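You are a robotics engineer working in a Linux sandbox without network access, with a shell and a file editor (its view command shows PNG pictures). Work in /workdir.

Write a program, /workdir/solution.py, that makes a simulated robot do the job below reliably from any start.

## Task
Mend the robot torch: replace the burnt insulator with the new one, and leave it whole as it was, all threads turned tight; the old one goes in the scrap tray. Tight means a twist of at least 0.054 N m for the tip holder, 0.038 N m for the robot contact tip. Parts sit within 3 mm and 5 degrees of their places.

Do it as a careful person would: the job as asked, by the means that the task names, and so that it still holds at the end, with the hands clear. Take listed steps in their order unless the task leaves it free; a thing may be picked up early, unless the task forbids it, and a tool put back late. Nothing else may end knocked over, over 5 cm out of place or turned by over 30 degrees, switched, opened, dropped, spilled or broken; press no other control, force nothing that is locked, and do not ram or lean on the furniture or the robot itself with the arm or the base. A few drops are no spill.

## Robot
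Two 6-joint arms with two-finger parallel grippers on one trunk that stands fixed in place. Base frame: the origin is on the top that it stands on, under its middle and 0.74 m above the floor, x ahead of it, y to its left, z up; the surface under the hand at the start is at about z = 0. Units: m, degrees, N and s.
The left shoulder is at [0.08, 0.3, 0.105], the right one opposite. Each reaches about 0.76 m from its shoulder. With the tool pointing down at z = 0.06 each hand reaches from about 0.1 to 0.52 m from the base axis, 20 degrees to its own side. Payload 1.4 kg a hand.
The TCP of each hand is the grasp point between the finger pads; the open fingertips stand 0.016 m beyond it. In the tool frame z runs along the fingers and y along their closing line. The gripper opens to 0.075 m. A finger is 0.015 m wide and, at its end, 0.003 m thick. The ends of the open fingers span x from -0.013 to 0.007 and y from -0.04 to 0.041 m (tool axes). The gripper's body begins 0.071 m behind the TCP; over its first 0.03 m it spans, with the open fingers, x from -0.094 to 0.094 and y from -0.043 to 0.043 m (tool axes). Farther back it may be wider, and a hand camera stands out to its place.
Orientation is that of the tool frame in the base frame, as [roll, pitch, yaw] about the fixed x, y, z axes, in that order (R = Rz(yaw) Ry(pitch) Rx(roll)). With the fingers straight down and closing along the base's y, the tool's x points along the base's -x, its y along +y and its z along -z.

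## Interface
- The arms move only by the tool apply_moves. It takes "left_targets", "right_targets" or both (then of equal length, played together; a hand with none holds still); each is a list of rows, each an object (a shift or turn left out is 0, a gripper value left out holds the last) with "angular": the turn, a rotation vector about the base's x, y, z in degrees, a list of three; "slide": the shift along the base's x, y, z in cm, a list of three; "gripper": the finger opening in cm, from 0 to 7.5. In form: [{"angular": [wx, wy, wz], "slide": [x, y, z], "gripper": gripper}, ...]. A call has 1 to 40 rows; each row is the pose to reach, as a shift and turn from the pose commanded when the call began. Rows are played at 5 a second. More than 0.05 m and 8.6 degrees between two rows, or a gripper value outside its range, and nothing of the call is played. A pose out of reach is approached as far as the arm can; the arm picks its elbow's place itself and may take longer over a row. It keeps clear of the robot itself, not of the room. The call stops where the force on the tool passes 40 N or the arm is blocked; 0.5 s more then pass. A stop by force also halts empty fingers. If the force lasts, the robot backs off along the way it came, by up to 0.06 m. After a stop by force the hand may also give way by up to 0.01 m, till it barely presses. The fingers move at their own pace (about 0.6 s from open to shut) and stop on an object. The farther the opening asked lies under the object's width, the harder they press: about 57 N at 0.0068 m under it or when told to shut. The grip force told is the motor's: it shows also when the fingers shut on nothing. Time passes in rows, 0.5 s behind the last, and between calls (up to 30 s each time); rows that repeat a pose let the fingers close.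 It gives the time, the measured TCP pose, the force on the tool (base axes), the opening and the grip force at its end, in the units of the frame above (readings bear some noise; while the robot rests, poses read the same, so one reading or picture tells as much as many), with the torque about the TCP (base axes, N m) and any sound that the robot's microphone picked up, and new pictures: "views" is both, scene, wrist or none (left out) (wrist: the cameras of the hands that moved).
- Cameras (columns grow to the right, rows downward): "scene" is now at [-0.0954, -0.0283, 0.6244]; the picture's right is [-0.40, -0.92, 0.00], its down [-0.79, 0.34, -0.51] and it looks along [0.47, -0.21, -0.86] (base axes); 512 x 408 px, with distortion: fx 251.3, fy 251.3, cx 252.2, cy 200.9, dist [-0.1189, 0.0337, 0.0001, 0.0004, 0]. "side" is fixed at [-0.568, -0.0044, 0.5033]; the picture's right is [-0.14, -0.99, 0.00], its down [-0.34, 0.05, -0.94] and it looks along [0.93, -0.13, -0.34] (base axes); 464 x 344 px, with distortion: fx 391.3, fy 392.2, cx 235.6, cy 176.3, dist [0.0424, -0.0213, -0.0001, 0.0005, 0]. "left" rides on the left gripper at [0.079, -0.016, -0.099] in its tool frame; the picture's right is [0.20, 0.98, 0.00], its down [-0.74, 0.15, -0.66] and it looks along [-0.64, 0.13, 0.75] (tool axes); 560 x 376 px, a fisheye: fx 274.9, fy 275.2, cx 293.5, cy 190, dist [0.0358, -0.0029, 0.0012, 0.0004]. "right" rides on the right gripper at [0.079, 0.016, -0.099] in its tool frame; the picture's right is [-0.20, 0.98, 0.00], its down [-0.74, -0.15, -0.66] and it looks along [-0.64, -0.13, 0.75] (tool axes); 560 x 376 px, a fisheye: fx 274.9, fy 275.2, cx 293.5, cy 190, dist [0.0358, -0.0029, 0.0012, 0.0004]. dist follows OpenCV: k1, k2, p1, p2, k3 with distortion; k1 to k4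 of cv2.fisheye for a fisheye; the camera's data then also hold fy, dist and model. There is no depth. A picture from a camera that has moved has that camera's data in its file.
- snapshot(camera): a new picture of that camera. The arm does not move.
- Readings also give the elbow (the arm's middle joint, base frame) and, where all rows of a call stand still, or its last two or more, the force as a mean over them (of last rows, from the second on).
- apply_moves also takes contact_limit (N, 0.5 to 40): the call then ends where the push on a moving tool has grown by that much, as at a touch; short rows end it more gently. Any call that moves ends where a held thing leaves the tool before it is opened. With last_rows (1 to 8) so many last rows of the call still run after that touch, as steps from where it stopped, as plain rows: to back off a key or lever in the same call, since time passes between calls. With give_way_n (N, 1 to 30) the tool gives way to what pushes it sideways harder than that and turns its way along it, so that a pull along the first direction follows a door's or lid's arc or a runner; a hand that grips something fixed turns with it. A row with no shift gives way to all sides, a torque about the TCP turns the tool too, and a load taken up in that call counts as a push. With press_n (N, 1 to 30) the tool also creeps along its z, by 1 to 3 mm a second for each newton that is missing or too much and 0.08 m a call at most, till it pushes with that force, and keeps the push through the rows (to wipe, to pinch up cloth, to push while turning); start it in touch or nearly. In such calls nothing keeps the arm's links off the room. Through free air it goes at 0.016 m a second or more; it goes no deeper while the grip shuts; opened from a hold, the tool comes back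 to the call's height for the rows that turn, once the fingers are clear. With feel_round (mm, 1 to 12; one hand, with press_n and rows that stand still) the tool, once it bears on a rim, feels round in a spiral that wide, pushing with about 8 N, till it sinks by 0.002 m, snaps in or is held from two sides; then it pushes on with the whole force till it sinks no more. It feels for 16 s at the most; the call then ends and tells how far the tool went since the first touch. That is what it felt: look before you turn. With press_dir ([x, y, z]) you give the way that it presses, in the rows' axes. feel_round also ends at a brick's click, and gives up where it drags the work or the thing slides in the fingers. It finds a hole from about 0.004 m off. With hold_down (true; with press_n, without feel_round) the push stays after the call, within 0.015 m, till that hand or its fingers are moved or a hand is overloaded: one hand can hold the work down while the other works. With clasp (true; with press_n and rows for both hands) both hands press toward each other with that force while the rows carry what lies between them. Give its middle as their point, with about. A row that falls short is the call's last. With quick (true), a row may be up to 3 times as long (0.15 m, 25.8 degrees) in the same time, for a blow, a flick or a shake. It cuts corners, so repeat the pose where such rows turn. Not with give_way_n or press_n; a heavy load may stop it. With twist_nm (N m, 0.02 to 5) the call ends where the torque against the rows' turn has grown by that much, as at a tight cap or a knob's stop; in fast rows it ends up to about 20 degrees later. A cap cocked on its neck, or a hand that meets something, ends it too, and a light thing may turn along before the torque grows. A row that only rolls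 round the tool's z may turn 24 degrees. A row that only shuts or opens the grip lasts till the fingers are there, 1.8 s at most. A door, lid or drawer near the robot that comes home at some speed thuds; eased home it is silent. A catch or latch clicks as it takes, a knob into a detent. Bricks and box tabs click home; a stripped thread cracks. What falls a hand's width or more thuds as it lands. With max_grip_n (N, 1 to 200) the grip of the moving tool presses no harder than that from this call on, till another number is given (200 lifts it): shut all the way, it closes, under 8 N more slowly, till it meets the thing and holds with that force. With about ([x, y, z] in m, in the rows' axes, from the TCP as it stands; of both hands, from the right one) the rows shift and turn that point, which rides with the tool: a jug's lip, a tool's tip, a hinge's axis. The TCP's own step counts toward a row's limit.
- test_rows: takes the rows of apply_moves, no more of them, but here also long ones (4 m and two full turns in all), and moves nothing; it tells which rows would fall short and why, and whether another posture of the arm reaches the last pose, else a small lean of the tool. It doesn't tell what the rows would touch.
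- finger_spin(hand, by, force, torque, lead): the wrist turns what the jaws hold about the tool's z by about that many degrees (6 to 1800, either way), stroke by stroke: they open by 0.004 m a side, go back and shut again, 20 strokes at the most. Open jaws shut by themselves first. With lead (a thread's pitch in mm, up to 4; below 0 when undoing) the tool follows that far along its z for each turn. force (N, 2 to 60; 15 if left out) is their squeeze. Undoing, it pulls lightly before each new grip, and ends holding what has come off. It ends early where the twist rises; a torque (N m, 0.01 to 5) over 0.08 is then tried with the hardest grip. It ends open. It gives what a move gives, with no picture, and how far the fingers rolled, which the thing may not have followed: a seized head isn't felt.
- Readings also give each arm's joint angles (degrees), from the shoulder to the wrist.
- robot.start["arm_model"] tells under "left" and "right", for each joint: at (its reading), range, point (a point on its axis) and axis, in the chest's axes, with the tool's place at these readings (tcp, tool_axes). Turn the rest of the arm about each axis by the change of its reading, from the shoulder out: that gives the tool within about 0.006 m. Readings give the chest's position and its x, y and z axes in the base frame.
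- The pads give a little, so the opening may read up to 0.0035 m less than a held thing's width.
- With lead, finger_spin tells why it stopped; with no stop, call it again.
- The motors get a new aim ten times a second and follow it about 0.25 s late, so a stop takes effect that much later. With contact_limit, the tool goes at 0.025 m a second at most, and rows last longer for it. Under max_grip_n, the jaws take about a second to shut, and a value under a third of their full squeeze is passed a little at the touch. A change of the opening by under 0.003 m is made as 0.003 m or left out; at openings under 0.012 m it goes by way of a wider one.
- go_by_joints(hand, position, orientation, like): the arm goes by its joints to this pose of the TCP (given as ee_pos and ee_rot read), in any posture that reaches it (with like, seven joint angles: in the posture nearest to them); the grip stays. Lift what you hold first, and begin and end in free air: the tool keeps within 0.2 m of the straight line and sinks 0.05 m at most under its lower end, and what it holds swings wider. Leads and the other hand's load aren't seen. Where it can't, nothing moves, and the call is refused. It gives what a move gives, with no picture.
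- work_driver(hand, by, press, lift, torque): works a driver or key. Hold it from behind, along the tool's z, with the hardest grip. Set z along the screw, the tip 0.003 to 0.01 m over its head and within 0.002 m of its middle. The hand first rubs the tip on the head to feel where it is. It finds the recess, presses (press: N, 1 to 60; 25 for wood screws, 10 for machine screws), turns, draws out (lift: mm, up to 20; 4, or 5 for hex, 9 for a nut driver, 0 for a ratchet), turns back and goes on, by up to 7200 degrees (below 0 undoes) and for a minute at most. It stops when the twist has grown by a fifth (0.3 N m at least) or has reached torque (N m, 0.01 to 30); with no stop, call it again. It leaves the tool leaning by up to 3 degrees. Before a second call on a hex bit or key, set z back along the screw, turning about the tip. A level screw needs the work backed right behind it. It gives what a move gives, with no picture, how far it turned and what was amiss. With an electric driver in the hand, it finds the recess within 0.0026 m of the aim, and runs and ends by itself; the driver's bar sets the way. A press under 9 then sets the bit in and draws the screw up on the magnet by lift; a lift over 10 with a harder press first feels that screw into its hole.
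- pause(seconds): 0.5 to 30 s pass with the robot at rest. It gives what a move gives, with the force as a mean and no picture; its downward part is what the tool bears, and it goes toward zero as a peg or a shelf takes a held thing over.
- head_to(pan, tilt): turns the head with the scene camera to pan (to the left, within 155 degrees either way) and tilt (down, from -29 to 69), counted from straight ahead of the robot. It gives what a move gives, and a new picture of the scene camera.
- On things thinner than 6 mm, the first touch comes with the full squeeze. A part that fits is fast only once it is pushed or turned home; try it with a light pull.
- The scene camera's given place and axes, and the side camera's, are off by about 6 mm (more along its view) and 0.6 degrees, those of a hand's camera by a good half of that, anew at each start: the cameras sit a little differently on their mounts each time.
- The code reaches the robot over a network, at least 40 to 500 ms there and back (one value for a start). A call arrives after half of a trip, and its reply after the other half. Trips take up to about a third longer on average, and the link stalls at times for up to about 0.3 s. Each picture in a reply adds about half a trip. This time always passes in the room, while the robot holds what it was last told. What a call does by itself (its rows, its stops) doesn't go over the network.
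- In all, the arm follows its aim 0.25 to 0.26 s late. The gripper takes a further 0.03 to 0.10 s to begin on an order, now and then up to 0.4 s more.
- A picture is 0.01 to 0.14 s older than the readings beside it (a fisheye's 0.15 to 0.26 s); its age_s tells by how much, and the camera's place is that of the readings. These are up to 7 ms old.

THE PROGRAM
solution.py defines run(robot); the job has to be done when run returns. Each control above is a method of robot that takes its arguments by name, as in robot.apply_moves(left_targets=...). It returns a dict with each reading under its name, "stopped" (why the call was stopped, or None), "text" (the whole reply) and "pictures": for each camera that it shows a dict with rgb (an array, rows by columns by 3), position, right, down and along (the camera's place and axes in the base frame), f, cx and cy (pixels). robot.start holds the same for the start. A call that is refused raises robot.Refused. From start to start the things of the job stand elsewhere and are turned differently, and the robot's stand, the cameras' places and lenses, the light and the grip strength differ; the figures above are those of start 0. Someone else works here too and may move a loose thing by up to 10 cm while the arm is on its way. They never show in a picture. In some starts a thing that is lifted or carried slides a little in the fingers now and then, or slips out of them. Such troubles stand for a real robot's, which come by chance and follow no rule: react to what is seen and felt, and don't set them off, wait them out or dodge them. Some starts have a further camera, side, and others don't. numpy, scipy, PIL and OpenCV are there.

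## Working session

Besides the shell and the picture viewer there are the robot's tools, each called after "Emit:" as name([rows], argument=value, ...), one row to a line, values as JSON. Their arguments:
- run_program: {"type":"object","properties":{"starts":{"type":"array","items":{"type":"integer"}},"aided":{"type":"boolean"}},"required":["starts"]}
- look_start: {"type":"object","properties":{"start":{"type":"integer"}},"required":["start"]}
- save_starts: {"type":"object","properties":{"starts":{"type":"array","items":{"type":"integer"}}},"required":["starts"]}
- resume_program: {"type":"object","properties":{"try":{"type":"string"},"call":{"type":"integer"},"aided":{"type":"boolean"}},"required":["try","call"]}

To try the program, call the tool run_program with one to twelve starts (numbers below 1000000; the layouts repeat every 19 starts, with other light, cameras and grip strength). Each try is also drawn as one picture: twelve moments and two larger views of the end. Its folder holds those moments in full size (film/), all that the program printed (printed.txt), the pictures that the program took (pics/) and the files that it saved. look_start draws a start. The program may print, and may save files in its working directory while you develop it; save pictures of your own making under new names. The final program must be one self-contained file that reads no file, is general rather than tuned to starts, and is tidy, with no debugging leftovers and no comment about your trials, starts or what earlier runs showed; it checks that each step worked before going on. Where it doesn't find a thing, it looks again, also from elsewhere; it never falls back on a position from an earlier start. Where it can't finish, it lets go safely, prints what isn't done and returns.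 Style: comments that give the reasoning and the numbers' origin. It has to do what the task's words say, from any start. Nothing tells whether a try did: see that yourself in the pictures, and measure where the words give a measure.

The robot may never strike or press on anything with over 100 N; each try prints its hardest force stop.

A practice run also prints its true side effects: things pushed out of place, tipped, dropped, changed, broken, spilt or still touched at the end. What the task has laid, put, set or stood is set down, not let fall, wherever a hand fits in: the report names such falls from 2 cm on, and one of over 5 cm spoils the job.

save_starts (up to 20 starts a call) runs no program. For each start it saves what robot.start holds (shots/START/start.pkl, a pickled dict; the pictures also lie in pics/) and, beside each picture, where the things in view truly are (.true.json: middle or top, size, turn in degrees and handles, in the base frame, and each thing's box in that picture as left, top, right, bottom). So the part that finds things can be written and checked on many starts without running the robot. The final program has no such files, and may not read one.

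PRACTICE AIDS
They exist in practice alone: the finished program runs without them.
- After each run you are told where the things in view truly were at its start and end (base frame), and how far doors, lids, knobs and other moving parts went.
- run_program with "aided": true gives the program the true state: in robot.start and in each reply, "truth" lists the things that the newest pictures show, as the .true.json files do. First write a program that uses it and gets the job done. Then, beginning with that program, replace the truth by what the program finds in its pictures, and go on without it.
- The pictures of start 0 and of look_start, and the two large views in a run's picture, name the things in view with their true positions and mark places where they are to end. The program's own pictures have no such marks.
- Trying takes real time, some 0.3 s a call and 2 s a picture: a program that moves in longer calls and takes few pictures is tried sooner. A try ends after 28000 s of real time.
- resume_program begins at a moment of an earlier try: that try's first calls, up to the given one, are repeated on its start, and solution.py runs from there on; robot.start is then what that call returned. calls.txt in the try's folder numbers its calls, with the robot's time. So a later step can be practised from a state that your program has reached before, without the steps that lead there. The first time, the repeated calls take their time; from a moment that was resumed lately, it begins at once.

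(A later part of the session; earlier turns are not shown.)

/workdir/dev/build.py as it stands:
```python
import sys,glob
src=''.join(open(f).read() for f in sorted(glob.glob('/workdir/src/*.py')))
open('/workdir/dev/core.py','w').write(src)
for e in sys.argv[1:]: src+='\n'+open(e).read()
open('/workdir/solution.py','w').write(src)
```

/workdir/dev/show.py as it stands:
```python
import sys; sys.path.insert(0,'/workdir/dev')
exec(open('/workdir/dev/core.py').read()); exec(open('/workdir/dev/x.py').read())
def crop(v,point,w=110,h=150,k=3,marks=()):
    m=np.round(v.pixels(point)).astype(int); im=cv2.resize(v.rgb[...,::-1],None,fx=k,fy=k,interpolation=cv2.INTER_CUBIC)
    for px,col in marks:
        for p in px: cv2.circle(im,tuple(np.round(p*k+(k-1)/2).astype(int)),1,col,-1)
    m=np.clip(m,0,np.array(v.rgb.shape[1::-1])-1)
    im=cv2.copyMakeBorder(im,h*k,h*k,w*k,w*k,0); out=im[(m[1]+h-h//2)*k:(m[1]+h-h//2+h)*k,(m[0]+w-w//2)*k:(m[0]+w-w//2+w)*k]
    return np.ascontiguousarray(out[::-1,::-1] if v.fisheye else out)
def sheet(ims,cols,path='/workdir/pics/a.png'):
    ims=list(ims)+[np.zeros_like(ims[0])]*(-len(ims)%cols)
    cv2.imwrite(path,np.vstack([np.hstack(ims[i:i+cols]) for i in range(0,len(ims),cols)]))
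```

```bash
cd /workdir; wc -l src/* dev/x.py dev/build.py dev/show.py; cat src/a_geom.py src/b_hand.py
```

```text
  227 src/a_geom.py
  153 src/b_hand.py
  190 src/c_calib.py
  103 src/d_shape.py
  219 src/e_room.py
  662 src/f_job.py
   92 dev/x.py
    5 dev/build.py
   12 dev/show.py
 1663 total
import itertools

import cv2
import numpy as np
from scipy.ndimage import distance_transform_edt, gaussian_filter1d, map_coordinates
from scipy.spatial import cKDTree
from scipy.spatial.transform import Rotation

MM = 0.001
UP = np.array([0.0, 0.0, 1.0])


class Trouble(Exception):
    """A step did not work out; the message says which."""


class Astray(Trouble):
    """A part is not where it should be: out of the fingers, or off its place. It can be looked for."""


# ---------------------------------------------------------------- geometry

def turn(degrees):
    """Rotation matrices of rotation vectors in degrees."""
    return Rotation.from_rotvec(np.array(degrees, float), degrees=True).as_matrix()


def turn_of(matrix):
    return Rotation.from_matrix(matrix).as_rotvec(degrees=True)


def unit(v):
    v = np.asarray(v, float)
    return v / (np.linalg.norm(v, axis=-1, keepdims=True) + 1e-12)


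def norm(v):
    return float(np.linalg.norm(v))


def heading(degrees):
    return np.array([np.cos(np.radians(degrees)), np.sin(np.radians(degrees)), 0.0])


def bearing(v):
    return float(np.degrees(np.arctan2(v[1], v[0])))


def angle_between(a, b):
    return float(np.degrees(np.arccos(np.clip(unit(a) @ unit(b), -1, 1))))


def wrap(degrees):
    return (degrees + 180.0) % 360.0 - 180.0


def at_height(point, z):
    return np.array([point[0], point[1], z])


def tool_axes(yaw, lean=0.0, toward=None):
    """Fingers down, the camera looking along `yaw`; then leant so the tips point out along `toward`."""
    toward = yaw if toward is None else toward
    return turn(heading(toward - 90) * lean) @ turn(UP * yaw) @ np.diag([-1.0, 1.0, -1.0])


class Chain:
    """An arm's nominal kinematics over its six real joints (the model's third one is a dummy)."""

    JOINTS = [0, 1, 3, 4, 5, 6]

    def __init__(self, start, side):
        model = start["arm_model"][side]
        chest, axes = np.array(start["chest position"]), np.array(start["chest axes"]).T
        self.home = np.array(model["at"])[self.JOINTS]
        self.low, self.high = np.array(model["range"])[self.JOINTS].T
        self.points = chest + np.array(model["point"])[self.JOINTS] @ axes.T
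        self.axes = unit(np.array(model["axis"])[self.JOINTS] @ axes.T)
        self.tcp = chest + axes @ model["tcp"]
        self.tool = Rotation.from_matrix(axes @ np.array(model["tool_axes"]).T).as_matrix()
        self.shift(np.eye(3), np.zeros(3))

    def shift(self, R, t):
        """Turn and shift the whole arm."""
        self.points, self.axes = self.points @ R.T + t, self.axes @ R.T
        self.tcp, self.tool = R @ self.tcp + t, R @ self.tool
        self.foot = at_height(self.points[0], 0.0)
        self._cross = np.array([np.cross(np.eye(3), a) for a in self.axes])

    def frames(self, q):
        """TCP, tool axes, and a point and the axis of each joint, for rows of joint angles."""
        a = np.radians(np.atleast_2d(q) - self.home)[:, :, None, None]
        steps = np.eye(3) + np.sin(a) * self._cross + (1 - np.cos(a)) * (self._cross @ self._cross)
        R, t = np.tile(np.eye(3), (len(a), 1, 1)), np.zeros((len(a), 3))
        points, axes = [], []
        for k in range(6):
            points.append(R @ self.points[k] + t)
            axes.append(R @ self.axes[k])
            R = R @ steps[:, k]
            t = points[-1] - R @ self.points[k]
        return R @ self.tcp + t, R @ self.tool, np.stack(points, 1), np.stack(axes, 1)

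    def pose(self, q):
        p, R, _, _ = self.frames(q)
        return (p[0], R[0]) if np.ndim(q) == 1 else (p, R)

    def jacobian(self, q):
        """Shift (m) and turn (rad) of the tool per degree of each joint."""
        p, R, points, axes = self.frames(q)
        J = np.concatenate([np.cross(axes, p[:, None] - points), axes], 2).transpose(0, 2, 1)
        return p, R, np.radians(J)

    def solve(self, p, R, seed=None):
        """Joint angles for rows of poses (Newton's method); NaN where there is no solution."""
        p = np.atleast_2d(p)
        R = np.broadcast_to(R, (len(p), 3, 3))
        if seed is None:
            # The elbow-up posture, swung toward the target and rolled like it.
            q = np.tile([0.0, 5.0, 100.0, 60.0, 90.0, 0.0], (len(p), 1))
            out = p - self.foot
            swing = np.degrees(np.arctan2(out[:, 1], out[:, 0]))
            yaw = np.degrees(np.arctan2(-R[:, 0, 1], R[:, 1, 1]))
            q[:, 0] = swing * np.sign(self.axes[0, 2])
            q[:, 5] = wrap(yaw - swing) * -np.sign(self.axes[5] @ self.tool[:, 2])
        else:
            q = np.array(np.broadcast_to(seed, (len(p), 6)), float)
        for _ in range(25):
            now_p, now_R, J = self.jacobian(q)
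            miss = np.c_[p - now_p, np.radians(turn_of(R @ now_R.transpose(0, 2, 1)))]
            solved = np.abs(miss).max(1) < 1e-6
            if solved.all():
                break
            Jt = J.transpose(0, 2, 1)
            step = np.linalg.solve(Jt @ J + 1e-10 * np.eye(6), Jt @ miss[:, :, None])[:, :, 0]
            q += step * np.minimum(1, 20 / (np.abs(step).max(1, keepdims=True) + 1e-9))
        q[~solved] = np.nan
        return q


class View:
    """One picture with its lens and its camera's pose (columns of R: right, down, along)."""

    def __init__(self, picture):
        self.rgb = np.asarray(picture["rgb"])
        self.focal = np.array([picture["f"], picture.get("fy", picture["f"])], float)
        self.centre = np.array([picture["cx"], picture["cy"]], float)
        self.dist = np.r_[picture.get("dist", []), np.zeros(5)][:5]
        self.fisheye = picture.get("model") == "fisheye"
        self.hidden = np.zeros(self.rgb.shape[:2], bool)  # where the hand is in the way
        self.p = np.array(picture["position"], float)
        self.R = Rotation.from_matrix(np.array([picture[k] for k in ("right", "down", "along")]).T).as_matrix()

    def _spread(self, angle):
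        s, k = angle * angle, self.dist
        return 1 + s * (k[0] + s * (k[1] + s * (k[2] + s * k[3])))

    def _bend(self, xy):
        k1, k2, p1, p2, k3 = self.dist
        x, y = xy[..., 0], xy[..., 1]
        s = x * x + y * y
        radial = 1 + s * (k1 + s * (k2 + s * k3))
        return np.stack([x * radial + 2 * p1 * x * y + p2 * (s + 2 * x * x),
                         y * radial + 2 * p2 * x * y + p1 * (s + 2 * y * y)], -1)

    def lens(self, local):
        """Pixels of points given in the camera's axes."""
        if self.fisheye:
            r = np.hypot(local[..., 0], local[..., 1]) + 1e-12
            angle = np.arctan2(r, local[..., 2])
            return self.centre + self.focal * local[..., :2] * (angle * self._spread(angle) / r)[..., None]
        return self.centre + self.focal * self._bend(local[..., :2] / np.maximum(local[..., 2:], 1e-3))

    def pixels(self, points):
        return self.lens((np.asarray(points, float) - self.p) @ self.R)

    def local_rays(self, pixels):
        seen = (np.asarray(pixels, float) - self.centre) / self.focal
        if self.fisheye:
            r = np.linalg.norm(seen, axis=-1, keepdims=True) + 1e-12
            angle = r
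            for _ in range(8):
                angle = r / self._spread(angle)
            return np.concatenate([seen * np.sin(angle) / r, np.cos(angle)], -1)
        xy = seen
        for _ in range(20):
            xy = xy + seen - self._bend(xy)
        return unit(np.concatenate([xy, np.ones_like(xy[..., :1])], -1))

    def rays(self, pixels):
        return self.local_rays(pixels) @ self.R.T

    def on_plane(self, pixels, z):
        """Where the rays of these pixels meet the level z."""
        rays = self.rays(pixels)
        return self.p + rays * (z - self.p[2]) / np.minimum(rays[..., 2:], -1e-3)

    def shows(self, pixels, margin=3):
        """Inside the picture and, in a fisheye, inside its image circle (about 290 px across from the middle)."""
        h, w = self.rgb.shape[:2]
        u, v = pixels[..., 0], pixels[..., 1]
        inside = (u >= margin) & (v >= margin) & (u < w - margin) & (v < h - margin)
        if self.fisheye:
            inside &= np.linalg.norm((pixels - self.centre) / self.focal, axis=-1) < 1.05
        return inside


def sample(image, pixels):
    """Bilinear values of a float image at an array of pixels; colour images give a last axis."""
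    where = [pixels[..., 1], pixels[..., 0]]
    if image.ndim == 2:
        return map_coordinates(image, where, order=1, mode="nearest")
    return np.stack([map_coordinates(image[..., c], where, order=1, mode="nearest")
                     for c in range(image.shape[2])], -1)


def peak(values, offsets):
    """Place (refined by a parabola) and height of each row's maximum."""
    k = np.clip(values.argmax(1), 1, len(offsets) - 2)
    a, b, c = (values[np.arange(len(k)), k + d] for d in (-1, 0, 1))
    shift = np.clip(0.5 * (a - c) / np.minimum(a - 2 * b + c, -1e-9), -1, 1)
    return offsets[k] + shift * (offsets[1] - offsets[0]), b


def slopes(function, x, step):
    """Value and Jacobian of a vector function by forward differences."""
    value = function(x)
    return value, np.stack([(function(x + step * e) - value) / step for e in np.eye(len(x))], -1)


# ---------------------------------------------------------------- the arm

class Hand:
    """One arm, moved in terms of its true (calibrated) pose.

    The joints rest about half a degree behind their aim, on the side that they came from, so the
    aim is led by that much in each joint's direction of travel and brought back at the end. What
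    they still miss by (a load, an error in the gravity balance) is learnt from move to move.
    """

    FRICTION = np.array([0.40, 0.52, 0.52, 0.42, 0.42, 0.42])  # degrees of lag, from joint readings
    PLAY = 0.12  # degrees by which the first joint's link trails its motor, from pictures
    MARGIN = 1.5  # degrees kept from the joints' ends, room for the lead
    # The camera's nominal place and axes (right, down, along) on the left gripper; the right is mirrored.
    CAMERA_AT = np.array([79.0, -16.4, -99.4]) * MM
    CAMERA_AXES = np.array([[0.2029, 0.9792, 0.0], [-0.7386, 0.1530, -0.6566], [-0.6430, 0.1332, 0.7542]]).T

    def __init__(self, robot, side):
        self.robot, self.side = robot, side
        self.motors = Chain(robot.start, side)  # as the robot reckons
        self.chain = Chain(robot.start, side)  # as it stands in the room
        self.offset = np.zeros(6)  # true joint angles less the motors' readings
        self.mount = np.zeros(6)  # the camera's error on the gripper: mm and degrees
        self.sag = np.zeros(6)
        self.slack = 0.0  # where the first joint stands in its play, -1 to 1
        self.motor = None
        self._read(robot.start)
        self.aim = self.motor

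    def _read(self, reply):
        """Take the readings. Pose and joints are each rounded, so both go into the motor angles."""
        get = lambda name: np.array(reply[f"{self.side}_{name}"], float)
        q = get("joint angles")[Chain.JOINTS]
        p, R, J = (a[0] for a in self.motors.jacobian(q))
        read_R = Rotation.from_euler("xyz", get("ee_rot"), degrees=True).as_matrix()
        weight = np.r_[[1 / (0.08 * MM)] * 3, [1 / np.radians(0.04)] * 3]
        miss = np.r_[get("ee_pos") - p, np.radians(turn_of(read_R @ R.T))] * weight
        A = J * weight[:, None]
        q = q + np.linalg.solve(A.T @ A + np.eye(6) / 0.04 ** 2, A.T @ miss)
        if self.motor is not None:
            self.slack = float(np.clip(self.slack + (q[0] - self.motor[0]) / self.PLAY, -1, 1))
        self.motor = q
        self.q = q - np.eye(6)[0] * self.PLAY * self.slack
        self.force, self.torque = get("contact_force"), get("torque")
        self.width = float(get("grip_width"))
        self.reply = reply

    def pose(self, q=None):
        return self.chain.pose((self.q if q is None else q) + self.offset)

    def yaw(self):
        return bearing(self.pose()[1][:, 1]) - 90

    def joints_for(self, p, R, margin=MARGIN):
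        """Joint angles for rows of true poses; NaN for those out of reach."""
        q = self.chain.solve(p, R) - self.offset
        with np.errstate(invalid="ignore"):
            q[~((q > self.chain.low + margin) & (q < self.chain.high - margin)).all(1)] = np.nan
        return q

    def reaches(self, p, R):
        return bool(np.isfinite(self.joints_for(p, R)).all())

    def leant(self, p, R):
        """R, leant outward as far as the arm needs to reach p (a steep hand reaches neither high nor far)."""
        Rs = turn(np.arange(0, 45, 3.0)[:, None] * heading(bearing(p - self.chain.foot) - 90)) @ R
        reached = np.isfinite(self.joints_for(np.tile(p, (len(Rs), 1)), Rs)[:, 0])
        return Rs[reached.argmax()] if reached.any() else None

    def camera(self, mount=None):
        """The camera's place and axes in the tool frame."""
        mount = self.mount if mount is None else mount
        flip = np.array([1.0, 1.0 if self.side == "left" else -1.0, 1.0])
        axes = Rotation.from_matrix(flip[:, None] * self.CAMERA_AXES * flip[[1, 0, 2]]).as_matrix()
        return self.CAMERA_AT * flip + mount[:3] * MM, turn(mount[3:]) @ axes

    def send(self, aims, opening=None, **options):
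        """Play rows of motor aims. Returns why the robot stopped them, if it did."""
        path = [self.aim]
        for aim in aims:
            (p0, p1), (R0, R1) = self.motors.pose(np.array([path[-1], aim]))
            parts = int(max(norm(p1 - p0) / 0.045, norm(turn_of(R1 @ R0.T)) / 8.3)) + 1  # a row's limits
            path += list(np.linspace(path[-1], aim, parts + 1)[1:])
        p, R = self.motors.pose(np.array(path))
        for first in range(0, len(path) - 1, 40):
            last = min(first + 40, len(path) - 1)
            rows = [{"slide": ((p[k] - p[first]) * 100).tolist(), "angular": turn_of(R[k] @ R[first].T).tolist()}
                    for k in range(first + 1, last + 1)]
            if opening is not None:
                rows[0]["gripper"] = float(opening * 100)
            reply = self.robot.apply_moves(**{f"{self.side}_targets": rows}, **options)
            self._read(reply)
            if reply["stopped"]:
                self.aim = self.motor
                return reply["stopped"]
            self.aim = path[last]
        return None

    def follow(self, path, free=True, **options):
        """Run along rows of joint angles, leading each joint against its friction. `free`: touching nothing."""
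        lead, aims = np.zeros(6), []
        for before, q in zip(np.vstack([self.q, path]), path):
            lead = np.clip(lead + (q - before) / 0.07, -1, 1)
            aims.append(q + self.sag + lead * self.FRICTION)
        stopped = self.send(aims + [aims[-1], path[-1] + self.sag], **options)
        if free and not stopped:
            self.sag = np.clip(self.sag + 0.4 * (path[-1] - self.q) * (np.abs(lead) == 1), -1, 1)
        return stopped

    def line(self, p, R, step, start=None):
        """Joint angles along the straight way to a true pose, `step` metres a row; NaN where out of reach."""
        p0, R0 = self.pose() if start is None else start
        spin = turn_of(R @ R0.T)
        count = int(max(norm(p - p0) / step, norm(spin) / 7.5)) + 1
        f = np.arange(1, count + 1)[:, None] / count
        return self.joints_for(p0 + f * (p - p0), turn(f * spin) @ R0, margin=-1.0)

    def move(self, p, R, step=0.015, **options):
        path = self.line(p, R, step)
        if not np.isfinite(path).all():
            raise Trouble("a pose on the way is out of the arm's reach")
        return self.follow(path, **options)

    def settle(self, p, R, point, within=0.5 * MM, tries=6):
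        """Nudge the arm till a point of the tool is where this pose puts it. Each nudge scatters by about 0.7 mm."""
        for _ in range(tries):
            now_p, now_R = self.pose()
            miss = now_p - p + (now_R - R) @ point
            if norm(miss[:2]) < within and abs(miss[2]) < 2 * within and norm(turn_of(R @ now_R.T)) < 0.8:
                break
            self.move(p, R)
            within *= 1.1

    def grip(self, opening, force=None):
        options = {} if force is None else {"max_grip_n": force}
        self.send([self.aim], opening, **options)

    def look(self):
        """A picture from the hand's camera at rest, posed by the calibrated arm."""
        self.send([self.aim], views="wrist")
        pictures = self.reply["pictures"] or self.robot.snapshot(camera=self.side)["pictures"]
        view = View(pictures[self.side])
        view.q, view.width = self.q, self.width
        self.place(view)
        return view

    def place(self, view):
        view.tool_p, view.tool_R = self.pose(view.q)
        at, axes = self.camera()
        view.p, view.R = view.tool_p + view.tool_R @ at, view.tool_R @ axes
        view.hidden = gripper_mask(self, view, 1)
```

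```bash
cd /workdir; cat src/c_calib.py src/d_shape.py
```

```text
# ---------------------------------------------------------------- calibration

# A finger's outline as the hand's camera sees it, in mm: tool x, y beyond half the opening, tool z.
# Corners 0-2 run up its outer edge, 3-5 up its inner one; triangulated from pictures at several openings.
FINGER = np.array([[5.73, 2.89, 14.83], [5.79, 7.56, -11.74], [5.99, 22.27, -47.61],
                   [5.22, 0.49, 16.71], [-6.54, -0.38, 14.19], [-54.07, 2.40, -38.47]]) * MM
FINGER_EDGES = [(0, 1, 8), (1, 2, 14), (4, 3, 3), (5, 4, 20), (3, 0, 1)]  # from, to, samples
# The hull of a finger with the rail behind it, a little generous, for masking it in pictures.
FINGER_HULL = np.array([[6.5, 0, 17], [6.5, 3.5, 17], [-7.5, 0, 17], [-7.5, 3.5, 17], [7, 0, -55], [7, 27, -55],
                        [-68, 0, -55], [-68, 27, -55], [-68, 0, -75], [0, 0, -75], [0, 30, -75]]) * MM


def finger_outline(hand, view, mount):
    """Pixels along both fingers' outlines, and their outward normals."""
    points, ahead = [], []
    for side in (-1, 1):
        corners = FINGER * [1, side, 1] + [0, side * view.width / 2, 0]
        for a, b, count in FINGER_EDGES:
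            points.append(np.linspace(corners[a], corners[b], count + 2)[1:-1])
            ahead.append(points[-1] + side * 1e-3 * (corners[b] - corners[a]))
    at, axes = hand.camera(mount)
    pixels, further = (view.lens((np.vstack(x) - at) @ axes) for x in (points, ahead))
    along = unit(further - pixels)
    return pixels, np.c_[along[:, 1], -along[:, 0]]


def gripper_mask(hand, view, grow=3):
    """True where the hand itself hides the view."""
    at, axes = hand.camera()
    mask = np.zeros(view.rgb.shape[:2], np.uint8)
    rail = np.array([[x, y, z] for x in (-0.085, 0.0) for y in np.linspace(-0.055, 0.055, 7) for z in (-0.058, -0.1)])
    for body in [FINGER_HULL * [1, s, 1] + [0, s * view.width / 2, 0] for s in (-1, 1)] + [rail]:
        pixels = view.lens((body - at) @ axes)
        cv2.fillConvexPoly(mask, cv2.convexHull(np.round(pixels).astype(np.int32)), 1)
    return cv2.dilate(mask, np.ones((2 * grow + 1, 2 * grow + 1))) > 0


def grey_of(view):
    return cv2.GaussianBlur(view.rgb.astype(np.float32).mean(2), (0, 0), 0.7)


def guess_mount(hand, views):
    """The camera's shift on its mount, by trying all within 10 mm: dark fingers on a lighter ground."""
    shifts = np.stack(np.meshgrid(*[np.arange(-10, 10.1, 0.8)] * 3), -1).reshape(-1, 3)
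    score = np.zeros(len(shifts))
    for view in views:
        level = np.log(grey_of(view) + 8)
        gx, gy = cv2.Sobel(level, cv2.CV_32F, 1, 0) / 8, cv2.Sobel(level, cv2.CV_32F, 0, 1) / 8
        normals = finger_outline(hand, view, np.zeros(6))[1]
        pixels, J = slopes(lambda s: finger_outline(hand, view, np.r_[s, 0, 0, 0])[0], np.zeros(3), 1.0)
        u, v = np.round(pixels + np.einsum("ndk,ck->cnd", J, shifts)).astype(int).transpose(2, 0, 1)
        u, v = np.clip(u, 0, level.shape[1] - 1), np.clip(v, 0, level.shape[0] - 1)
        score += np.clip(gx[v, u] * normals[:, 0] + gy[v, u] * normals[:, 1], -0.02, 0.1).mean(1)
    return np.r_[shifts[score.argmax()], 0, 0, 0]


def finger_edges(hand, view, mount, reach):
    """The fingers' edges as found near their expected place: pixels, normals, and which are sound."""
    pixels, normals = finger_outline(hand, view, mount)
    offsets = np.arange(-reach - 2, reach + 2.01, 0.25)
    profile = sample(grey_of(view), pixels[:, None] + offsets[:, None] * normals[:, None])
    shift, rise = peak(4 * gaussian_filter1d(profile, 2, axis=1, order=1)[:, 8:-8], offsets[8:-8])
    return pixels + shift[:, None] * normals, normals, (rise > 2) & (np.abs(shift) < reach - 0.2)


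def match_features(hand, views):
    """Points of the room seen in three or more views: (view, point, pixel) of each sighting, and the points."""
    sift = cv2.SIFT_create(1200, contrastThreshold=0.015, enable_precise_upscale=True)
    found = []
    for view in views:
        grey = view.rgb.astype(np.float32).mean(2)
        grey = np.clip(grey * 230 / np.percentile(grey, 98), 0, 255).astype(np.uint8)
        grid = np.dstack(np.meshgrid(np.arange(grey.shape[1]), np.arange(grey.shape[0])))
        free = view.shows(grid, 4) & ~gripper_mask(hand, view, 6)
        keys, descriptors = sift.detectAndCompute(grey, free.astype(np.uint8))
        pixels = np.array([k.pt for k in keys]).reshape(-1, 2)
        found.append((pixels, view.local_rays(pixels), descriptors))
    parent = {}

    def root(key):
        while parent.setdefault(key, key) != key:
            key = parent[key]
        return key

    for i, j in itertools.combinations(range(len(views)), 2):
        if min(len(found[i][0]), len(found[j][0])) < 15:
            continue
        pairs = np.array([(m.queryIdx, m.trainIdx) for m, second in
                          cv2.BFMatcher().knnMatch(found[i][2], found[j][2], k=2)
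                          if m.distance < 0.75 * second.distance]).reshape(-1, 2).astype(int)
        a, b = found[i][1][pairs[:, 0]], found[j][1][pairs[:, 1]]
        # First by the poses as read (good to some degrees), then by the pair's own epipolar geometry.
        across = unit(np.cross(views[j].p - views[i].p, a @ views[i].R.T))
        near = np.abs((across * (b @ views[j].R.T)).sum(1)) < 0.15
        pairs, a, b = pairs[near], a[near], b[near]
        if len(pairs) < 15:
            continue
        E, agree = cv2.findEssentialMat(a[:, :2] / a[:, 2:], b[:, :2] / b[:, 2:], np.eye(3), cv2.USAC_MAGSAC,
                                        0.999, 0.003)
        if E is not None and agree.sum() >= 12:
            for m, n in pairs[agree[:, 0] > 0]:
                parent[root((i, m))] = root((j, n))
    tracks = {}
    for key in list(parent):
        tracks.setdefault(root(key), []).append(key)
    sightings, points = [], []
    for track in tracks.values():
        if len(track) < 3 or len({i for i, _ in track}) < len(track):
            continue
        eyes = np.array([views[i].p for i, _ in track])
        rays = np.array([views[i].R @ found[i][1][k] for i, k in track])
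        across = np.eye(3) - rays[:, :, None] * rays[:, None, :]
        point = eyes[0] + rays[0]  # far away, where the rays are all but parallel
        if np.linalg.eigvalsh(across.sum(0))[0] > 2e-3:
            point = np.linalg.solve(across.sum(0), np.einsum("nij,nj->i", across, eyes))
        if ((point - eyes) * rays).sum(1).min() > 0.04:
            sightings += [(i, len(points), *found[i][0][k]) for i, k in track]
            points.append(point)
    sightings = np.array(sightings).reshape(-1, 4)
    return sightings[:, 0].astype(int), sightings[:, 1].astype(int), sightings[:, 2:], np.array(points)


def calibrate(hand, views):
    """Find the joints' offsets and the camera's mount by a bundle adjustment over the views.

    The room's features tie the camera to the joints, the fingers' outlines tie it to the tool.
    Each view's joints may differ a little from the model (play and sag). Returns the points of
    the room and how well the result is known at the TCP.
    """
    hand.mount = guess_mount(hand, [v for v in views if v.width > 0.04][:4])
    for view in views:
        hand.place(view)
    seen_in, which, seen_at, points = match_features(hand, views)
    if len(points) < 25:
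        raise Trouble("the hand's camera found too little to calibrate the arm on")
    n = len(views)
    joints = np.array([v.q for v in views])
    spread = np.r_[[0.01, 0.6, 0.6, 2.0, 2.0, 3.0], [3.5] * 3, [0.3] * 3, [0.06, 0.03, 0.03, 0.05, 0.07, 0.05] * n]
    x = np.r_[hand.offset, hand.mount, np.zeros(6 * n)]
    noise = 0.4  # px

    def misses(x, points):
        p, R = hand.chain.pose(joints + x[:6] + x[12:].reshape(n, 6))
        at, axes = hand.camera(x[6:12])
        local = np.einsum("nji,nj->ni", (R @ axes)[seen_in], points[which] - (p + R @ at)[seen_in])
        return views[0].lens(local) - seen_at

    for round_ in range(16):
        tolerance = max(0.7, 12 * 0.6 ** round_)
        miss = misses(x, points)
        weight = (1 / np.sqrt(1 + (miss ** 2).sum(1) / tolerance ** 2) / noise)[:, None, None]
        shared = np.stack([misses(x + 1e-4 * e, points) - miss for e in np.eye(len(x))[:12]], -1) / 1e-4 * weight
        Jx = np.zeros((len(miss), 2, len(x)))
        Jx[:, :, :12] = shared
        for k in range(6):
            Jx[np.arange(len(miss)), :, 12 + 6 * seen_in + k] = shared[:, :, k]
        Jp = np.stack([misses(x, points + 1e-6 * e) - miss for e in np.eye(3)], -1) / 1e-6 * weight
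        miss = miss * weight[:, 0]
        flat = Jx.reshape(-1, len(x))
        H, g = flat.T @ flat + np.diag(spread ** -2.0), flat.T @ miss.ravel() + x / spread ** 2
        # The outline's errors are mostly the model's, the same in every view, so the views share one weight.
        fingers = [v for v in views if v.width > 0.04]
        for view in fingers:
            edge, normals, sound = finger_edges(hand, view, x[6:12], 4 if round_ < 3 else 2)
            off, J = slopes(lambda m: ((finger_outline(hand, view, m)[0] - edge) * normals).sum(1), x[6:12], 1e-3)
            w = sound / (1 + (off / (2.0 if round_ < 3 else 0.5)) ** 2) / (0.3 ** 2 * len(fingers))
            H[6:12, 6:12] += J.T @ (J * w[:, None])
            g[6:12] += J.T @ (off * w)
        # The points are eliminated (Schur complement), each lightly held where it is.
        V = np.tile(np.eye(3), (len(points), 1, 1)) * 100.0
        W, gp = np.zeros((len(points), 3, len(x))), np.zeros((len(points), 3))
        np.add.at(V, which, Jp.transpose(0, 2, 1) @ Jp)
        np.add.at(W, which, Jp.transpose(0, 2, 1) @ Jx)
        np.add.at(gp, which, np.einsum("nki,nk->ni", Jp, miss))
        Vi = np.linalg.inv(V)
        VW = Vi @ W
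        S = H - W.reshape(-1, len(x)).T @ VW.reshape(-1, len(x))
        step = -np.linalg.solve(S, g - np.einsum("nia,ni->a", VW, gp))
        x += step
        points = points - np.einsum("nij,nj->ni", Vi, gp) - VW @ step
    hand.offset, hand.mount = x[:6], x[6:12]
    for view, own in zip(views, x[12:].reshape(n, 6)):
        view.q = view.q + own
        hand.place(view)
    error = np.linalg.norm(misses(x, points), axis=1)
    sound = np.bincount(which, error < 1.0, len(points)) >= 3
    doubt = np.sqrt(np.diag(np.linalg.inv(S))[:12])
    return points[sound], doubt, float(np.median(error))


# ---------------------------------------------------------------- round parts in pictures

class Shape:
    """A round part's edges, in mm from its foot: flanks (z0, r0, z1, r1) and rims (z, r, which arc)."""

    ARCS = {"near": (-70, 70), "far": (110, 250), "all": (0, 345)}

    def __init__(self, flanks=(), rims=()):
        self.flanks = np.zeros((0, 3))  # height, radius, slope
        for z0, r0, z1, r1 in flanks:
            f = np.linspace(0, 1, int((z1 - z0) / 2) + 3)[1:-1, None]
            slope = (r1 - r0) / (z1 - z0)
            self.flanks = np.vstack([self.flanks, [z0 * MM, r0 * MM, slope] + f * [z1 - z0, r1 - r0, 0] * MM])
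        self.rims = np.array([(z * MM, r * MM, np.radians(a)) for z, r, arc in rims
                              for a in np.linspace(*self.ARCS[arc], 24 if arc == "all" else 11)]).reshape(-1, 3)

    def edges(self, eye, foot, axis):
        """Points on the edges as seen from `eye`, and the edges' directions there."""
        height = (eye - foot) @ axis
        toward = eye - foot - height * axis
        x = unit(toward)
        y = np.cross(axis, x)
        z, r, slope = np.tile(self.flanks, (2, 1)).T
        # A flank's outline is where its normal stands square to the line of sight.
        graze = np.arccos(np.clip((r - slope * (z - height)) / max(norm(toward), 1e-6), -1, 1))
        angle = np.r_[graze * np.repeat([-1, 1], len(self.flanks)), self.rims[:, 2]][:, None]
        out, around = np.cos(angle) * x + np.sin(angle) * y, np.cos(angle) * y - np.sin(angle) * x
        points = foot + np.r_[z, self.rims[:, 0]][:, None] * axis + np.r_[r, self.rims[:, 1]][:, None] * out
        return points, np.vstack([axis + slope[:, None] * out[:len(z)], around[len(z):]])

    def outline(self, view, foot, axis):
        points, along = self.edges(view.p, foot, axis)
        pixels = view.pixels(points)
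        along = unit(view.pixels(points + 1e-4 * along) - pixels)
        return pixels, np.c_[along[:, 1], -along[:, 0]]


def tones(view):
    """The picture as lightness and two colour differences, scaled so that exposure matters little."""
    if not hasattr(view, "tones"):
        rgb = cv2.GaussianBlur(view.rgb.astype(np.float32), (0, 0), 0.6)
        r, g, b = np.moveaxis(rgb / np.percentile(rgb[::4, ::4].mean(2), 75), 2, 0)
        view.tones = np.dstack([(r + g + b) / 3, r - g, 0.7 * ((r + g) / 2 - b)]).astype(np.float32)
    return view.tones


def unhidden(view, pixels):
    """Which pixels lie in the picture and clear of the hand."""
    u, v = np.clip(np.round(pixels), 0, np.array(view.rgb.shape[1::-1]) - 1).astype(int).T
    return view.shows(pixels) & ~view.hidden[v, u].T


def find_edges(view, pixels, normals, reach):
    """The strongest edge within `reach` of each pixel, along its normal: offsets and strengths."""
    offsets = np.arange(-reach - 2, reach + 2.01, 0.25)
    along = np.c_[-normals[:, 1], normals[:, 0]]
    line = pixels[:, None] + offsets[:, None] * normals[:, None]
    profile = sum(sample(tones(view), line + k * along[:, None]) for k in (-1, 0, 1)) / 3
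    rise = np.linalg.norm(4 * gaussian_filter1d(profile, 2, axis=1, order=1), axis=2)[:, 8:-8]
    shift, strength = peak(rise, offsets[8:-8])
    return shift, np.where(np.abs(shift) < reach - 0.2, strength, 0.0)


def search_shape(views, shape, foot, shifts, axis=UP):
    """How well the pictures' edges agree with the shape at each of the shifted places."""
    total, count = np.zeros(len(shifts)), np.zeros(len(shifts))
    for view in views:
        soft = cv2.GaussianBlur(tones(view), (0, 0), 1.0)
        gx, gy = cv2.Sobel(soft, cv2.CV_32F, 1, 0) / 8, cv2.Sobel(soft, cv2.CV_32F, 0, 1) / 8
        nx, ny = shape.outline(view, foot, axis)[1].T[:, :, None]
        pixels = view.pixels(shape.edges(view.p, foot, axis)[0] + shifts[:, None])
        seen = unhidden(view, pixels)
        u, v = np.moveaxis(np.where(seen[..., None], np.round(pixels), 0).astype(int), 2, 0)
        across = np.linalg.norm(gx[v, u] * nx + gy[v, u] * ny, axis=2)
        lengthwise = np.linalg.norm(gy[v, u] * nx - gx[v, u] * ny, axis=2)
        total += (np.clip(across - lengthwise, -0.02, 0.05) * seen).sum(1)
        count += seen.sum(1)
    return total / (count + 20) / 0.05


def fit_shape(views, shape, placed, spread, reaches=(4, 3, 2, 2, 1.5)):
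    """Fit the numbers x, each about 0 within its `spread`, for which placed(x) = (foot, axis) suits the pictures.

    Returns x, its standard errors, and the share of the visible outline that was found on an edge.
    """
    spread = np.array(spread, float)
    x = np.zeros(len(spread))
    for reach in reaches:
        H, g, found, shown = np.diag(spread ** -2), -x / spread ** 2, 0, 0
        for view in views:
            pixels, normals = shape.outline(view, *placed(x))
            shift, strength = find_edges(view, pixels, normals, reach)
            J = slopes(lambda y: (shape.outline(view, *placed(y))[0] * normals).sum(1), x, 1e-3)[1]
            seen = unhidden(view, pixels)
            weight = seen * np.clip(strength / 0.05 - 0.3, 0, 1) / (1 + (shift / (reach / 3)) ** 2)
            # Neighbouring samples err alike, so each counts as a pixel's worth rather than a third's.
            H += J.T @ (J * weight[:, None])
            g += J.T @ (shift * weight)
            found, shown = found + (seen & (strength > 0.02) & (np.abs(shift) < 1)).sum(), shown + seen.sum()
        x = x + np.linalg.solve(H, g)
    return x, np.sqrt(np.diag(np.linalg.inv(H))), found / (shown + 5)
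```

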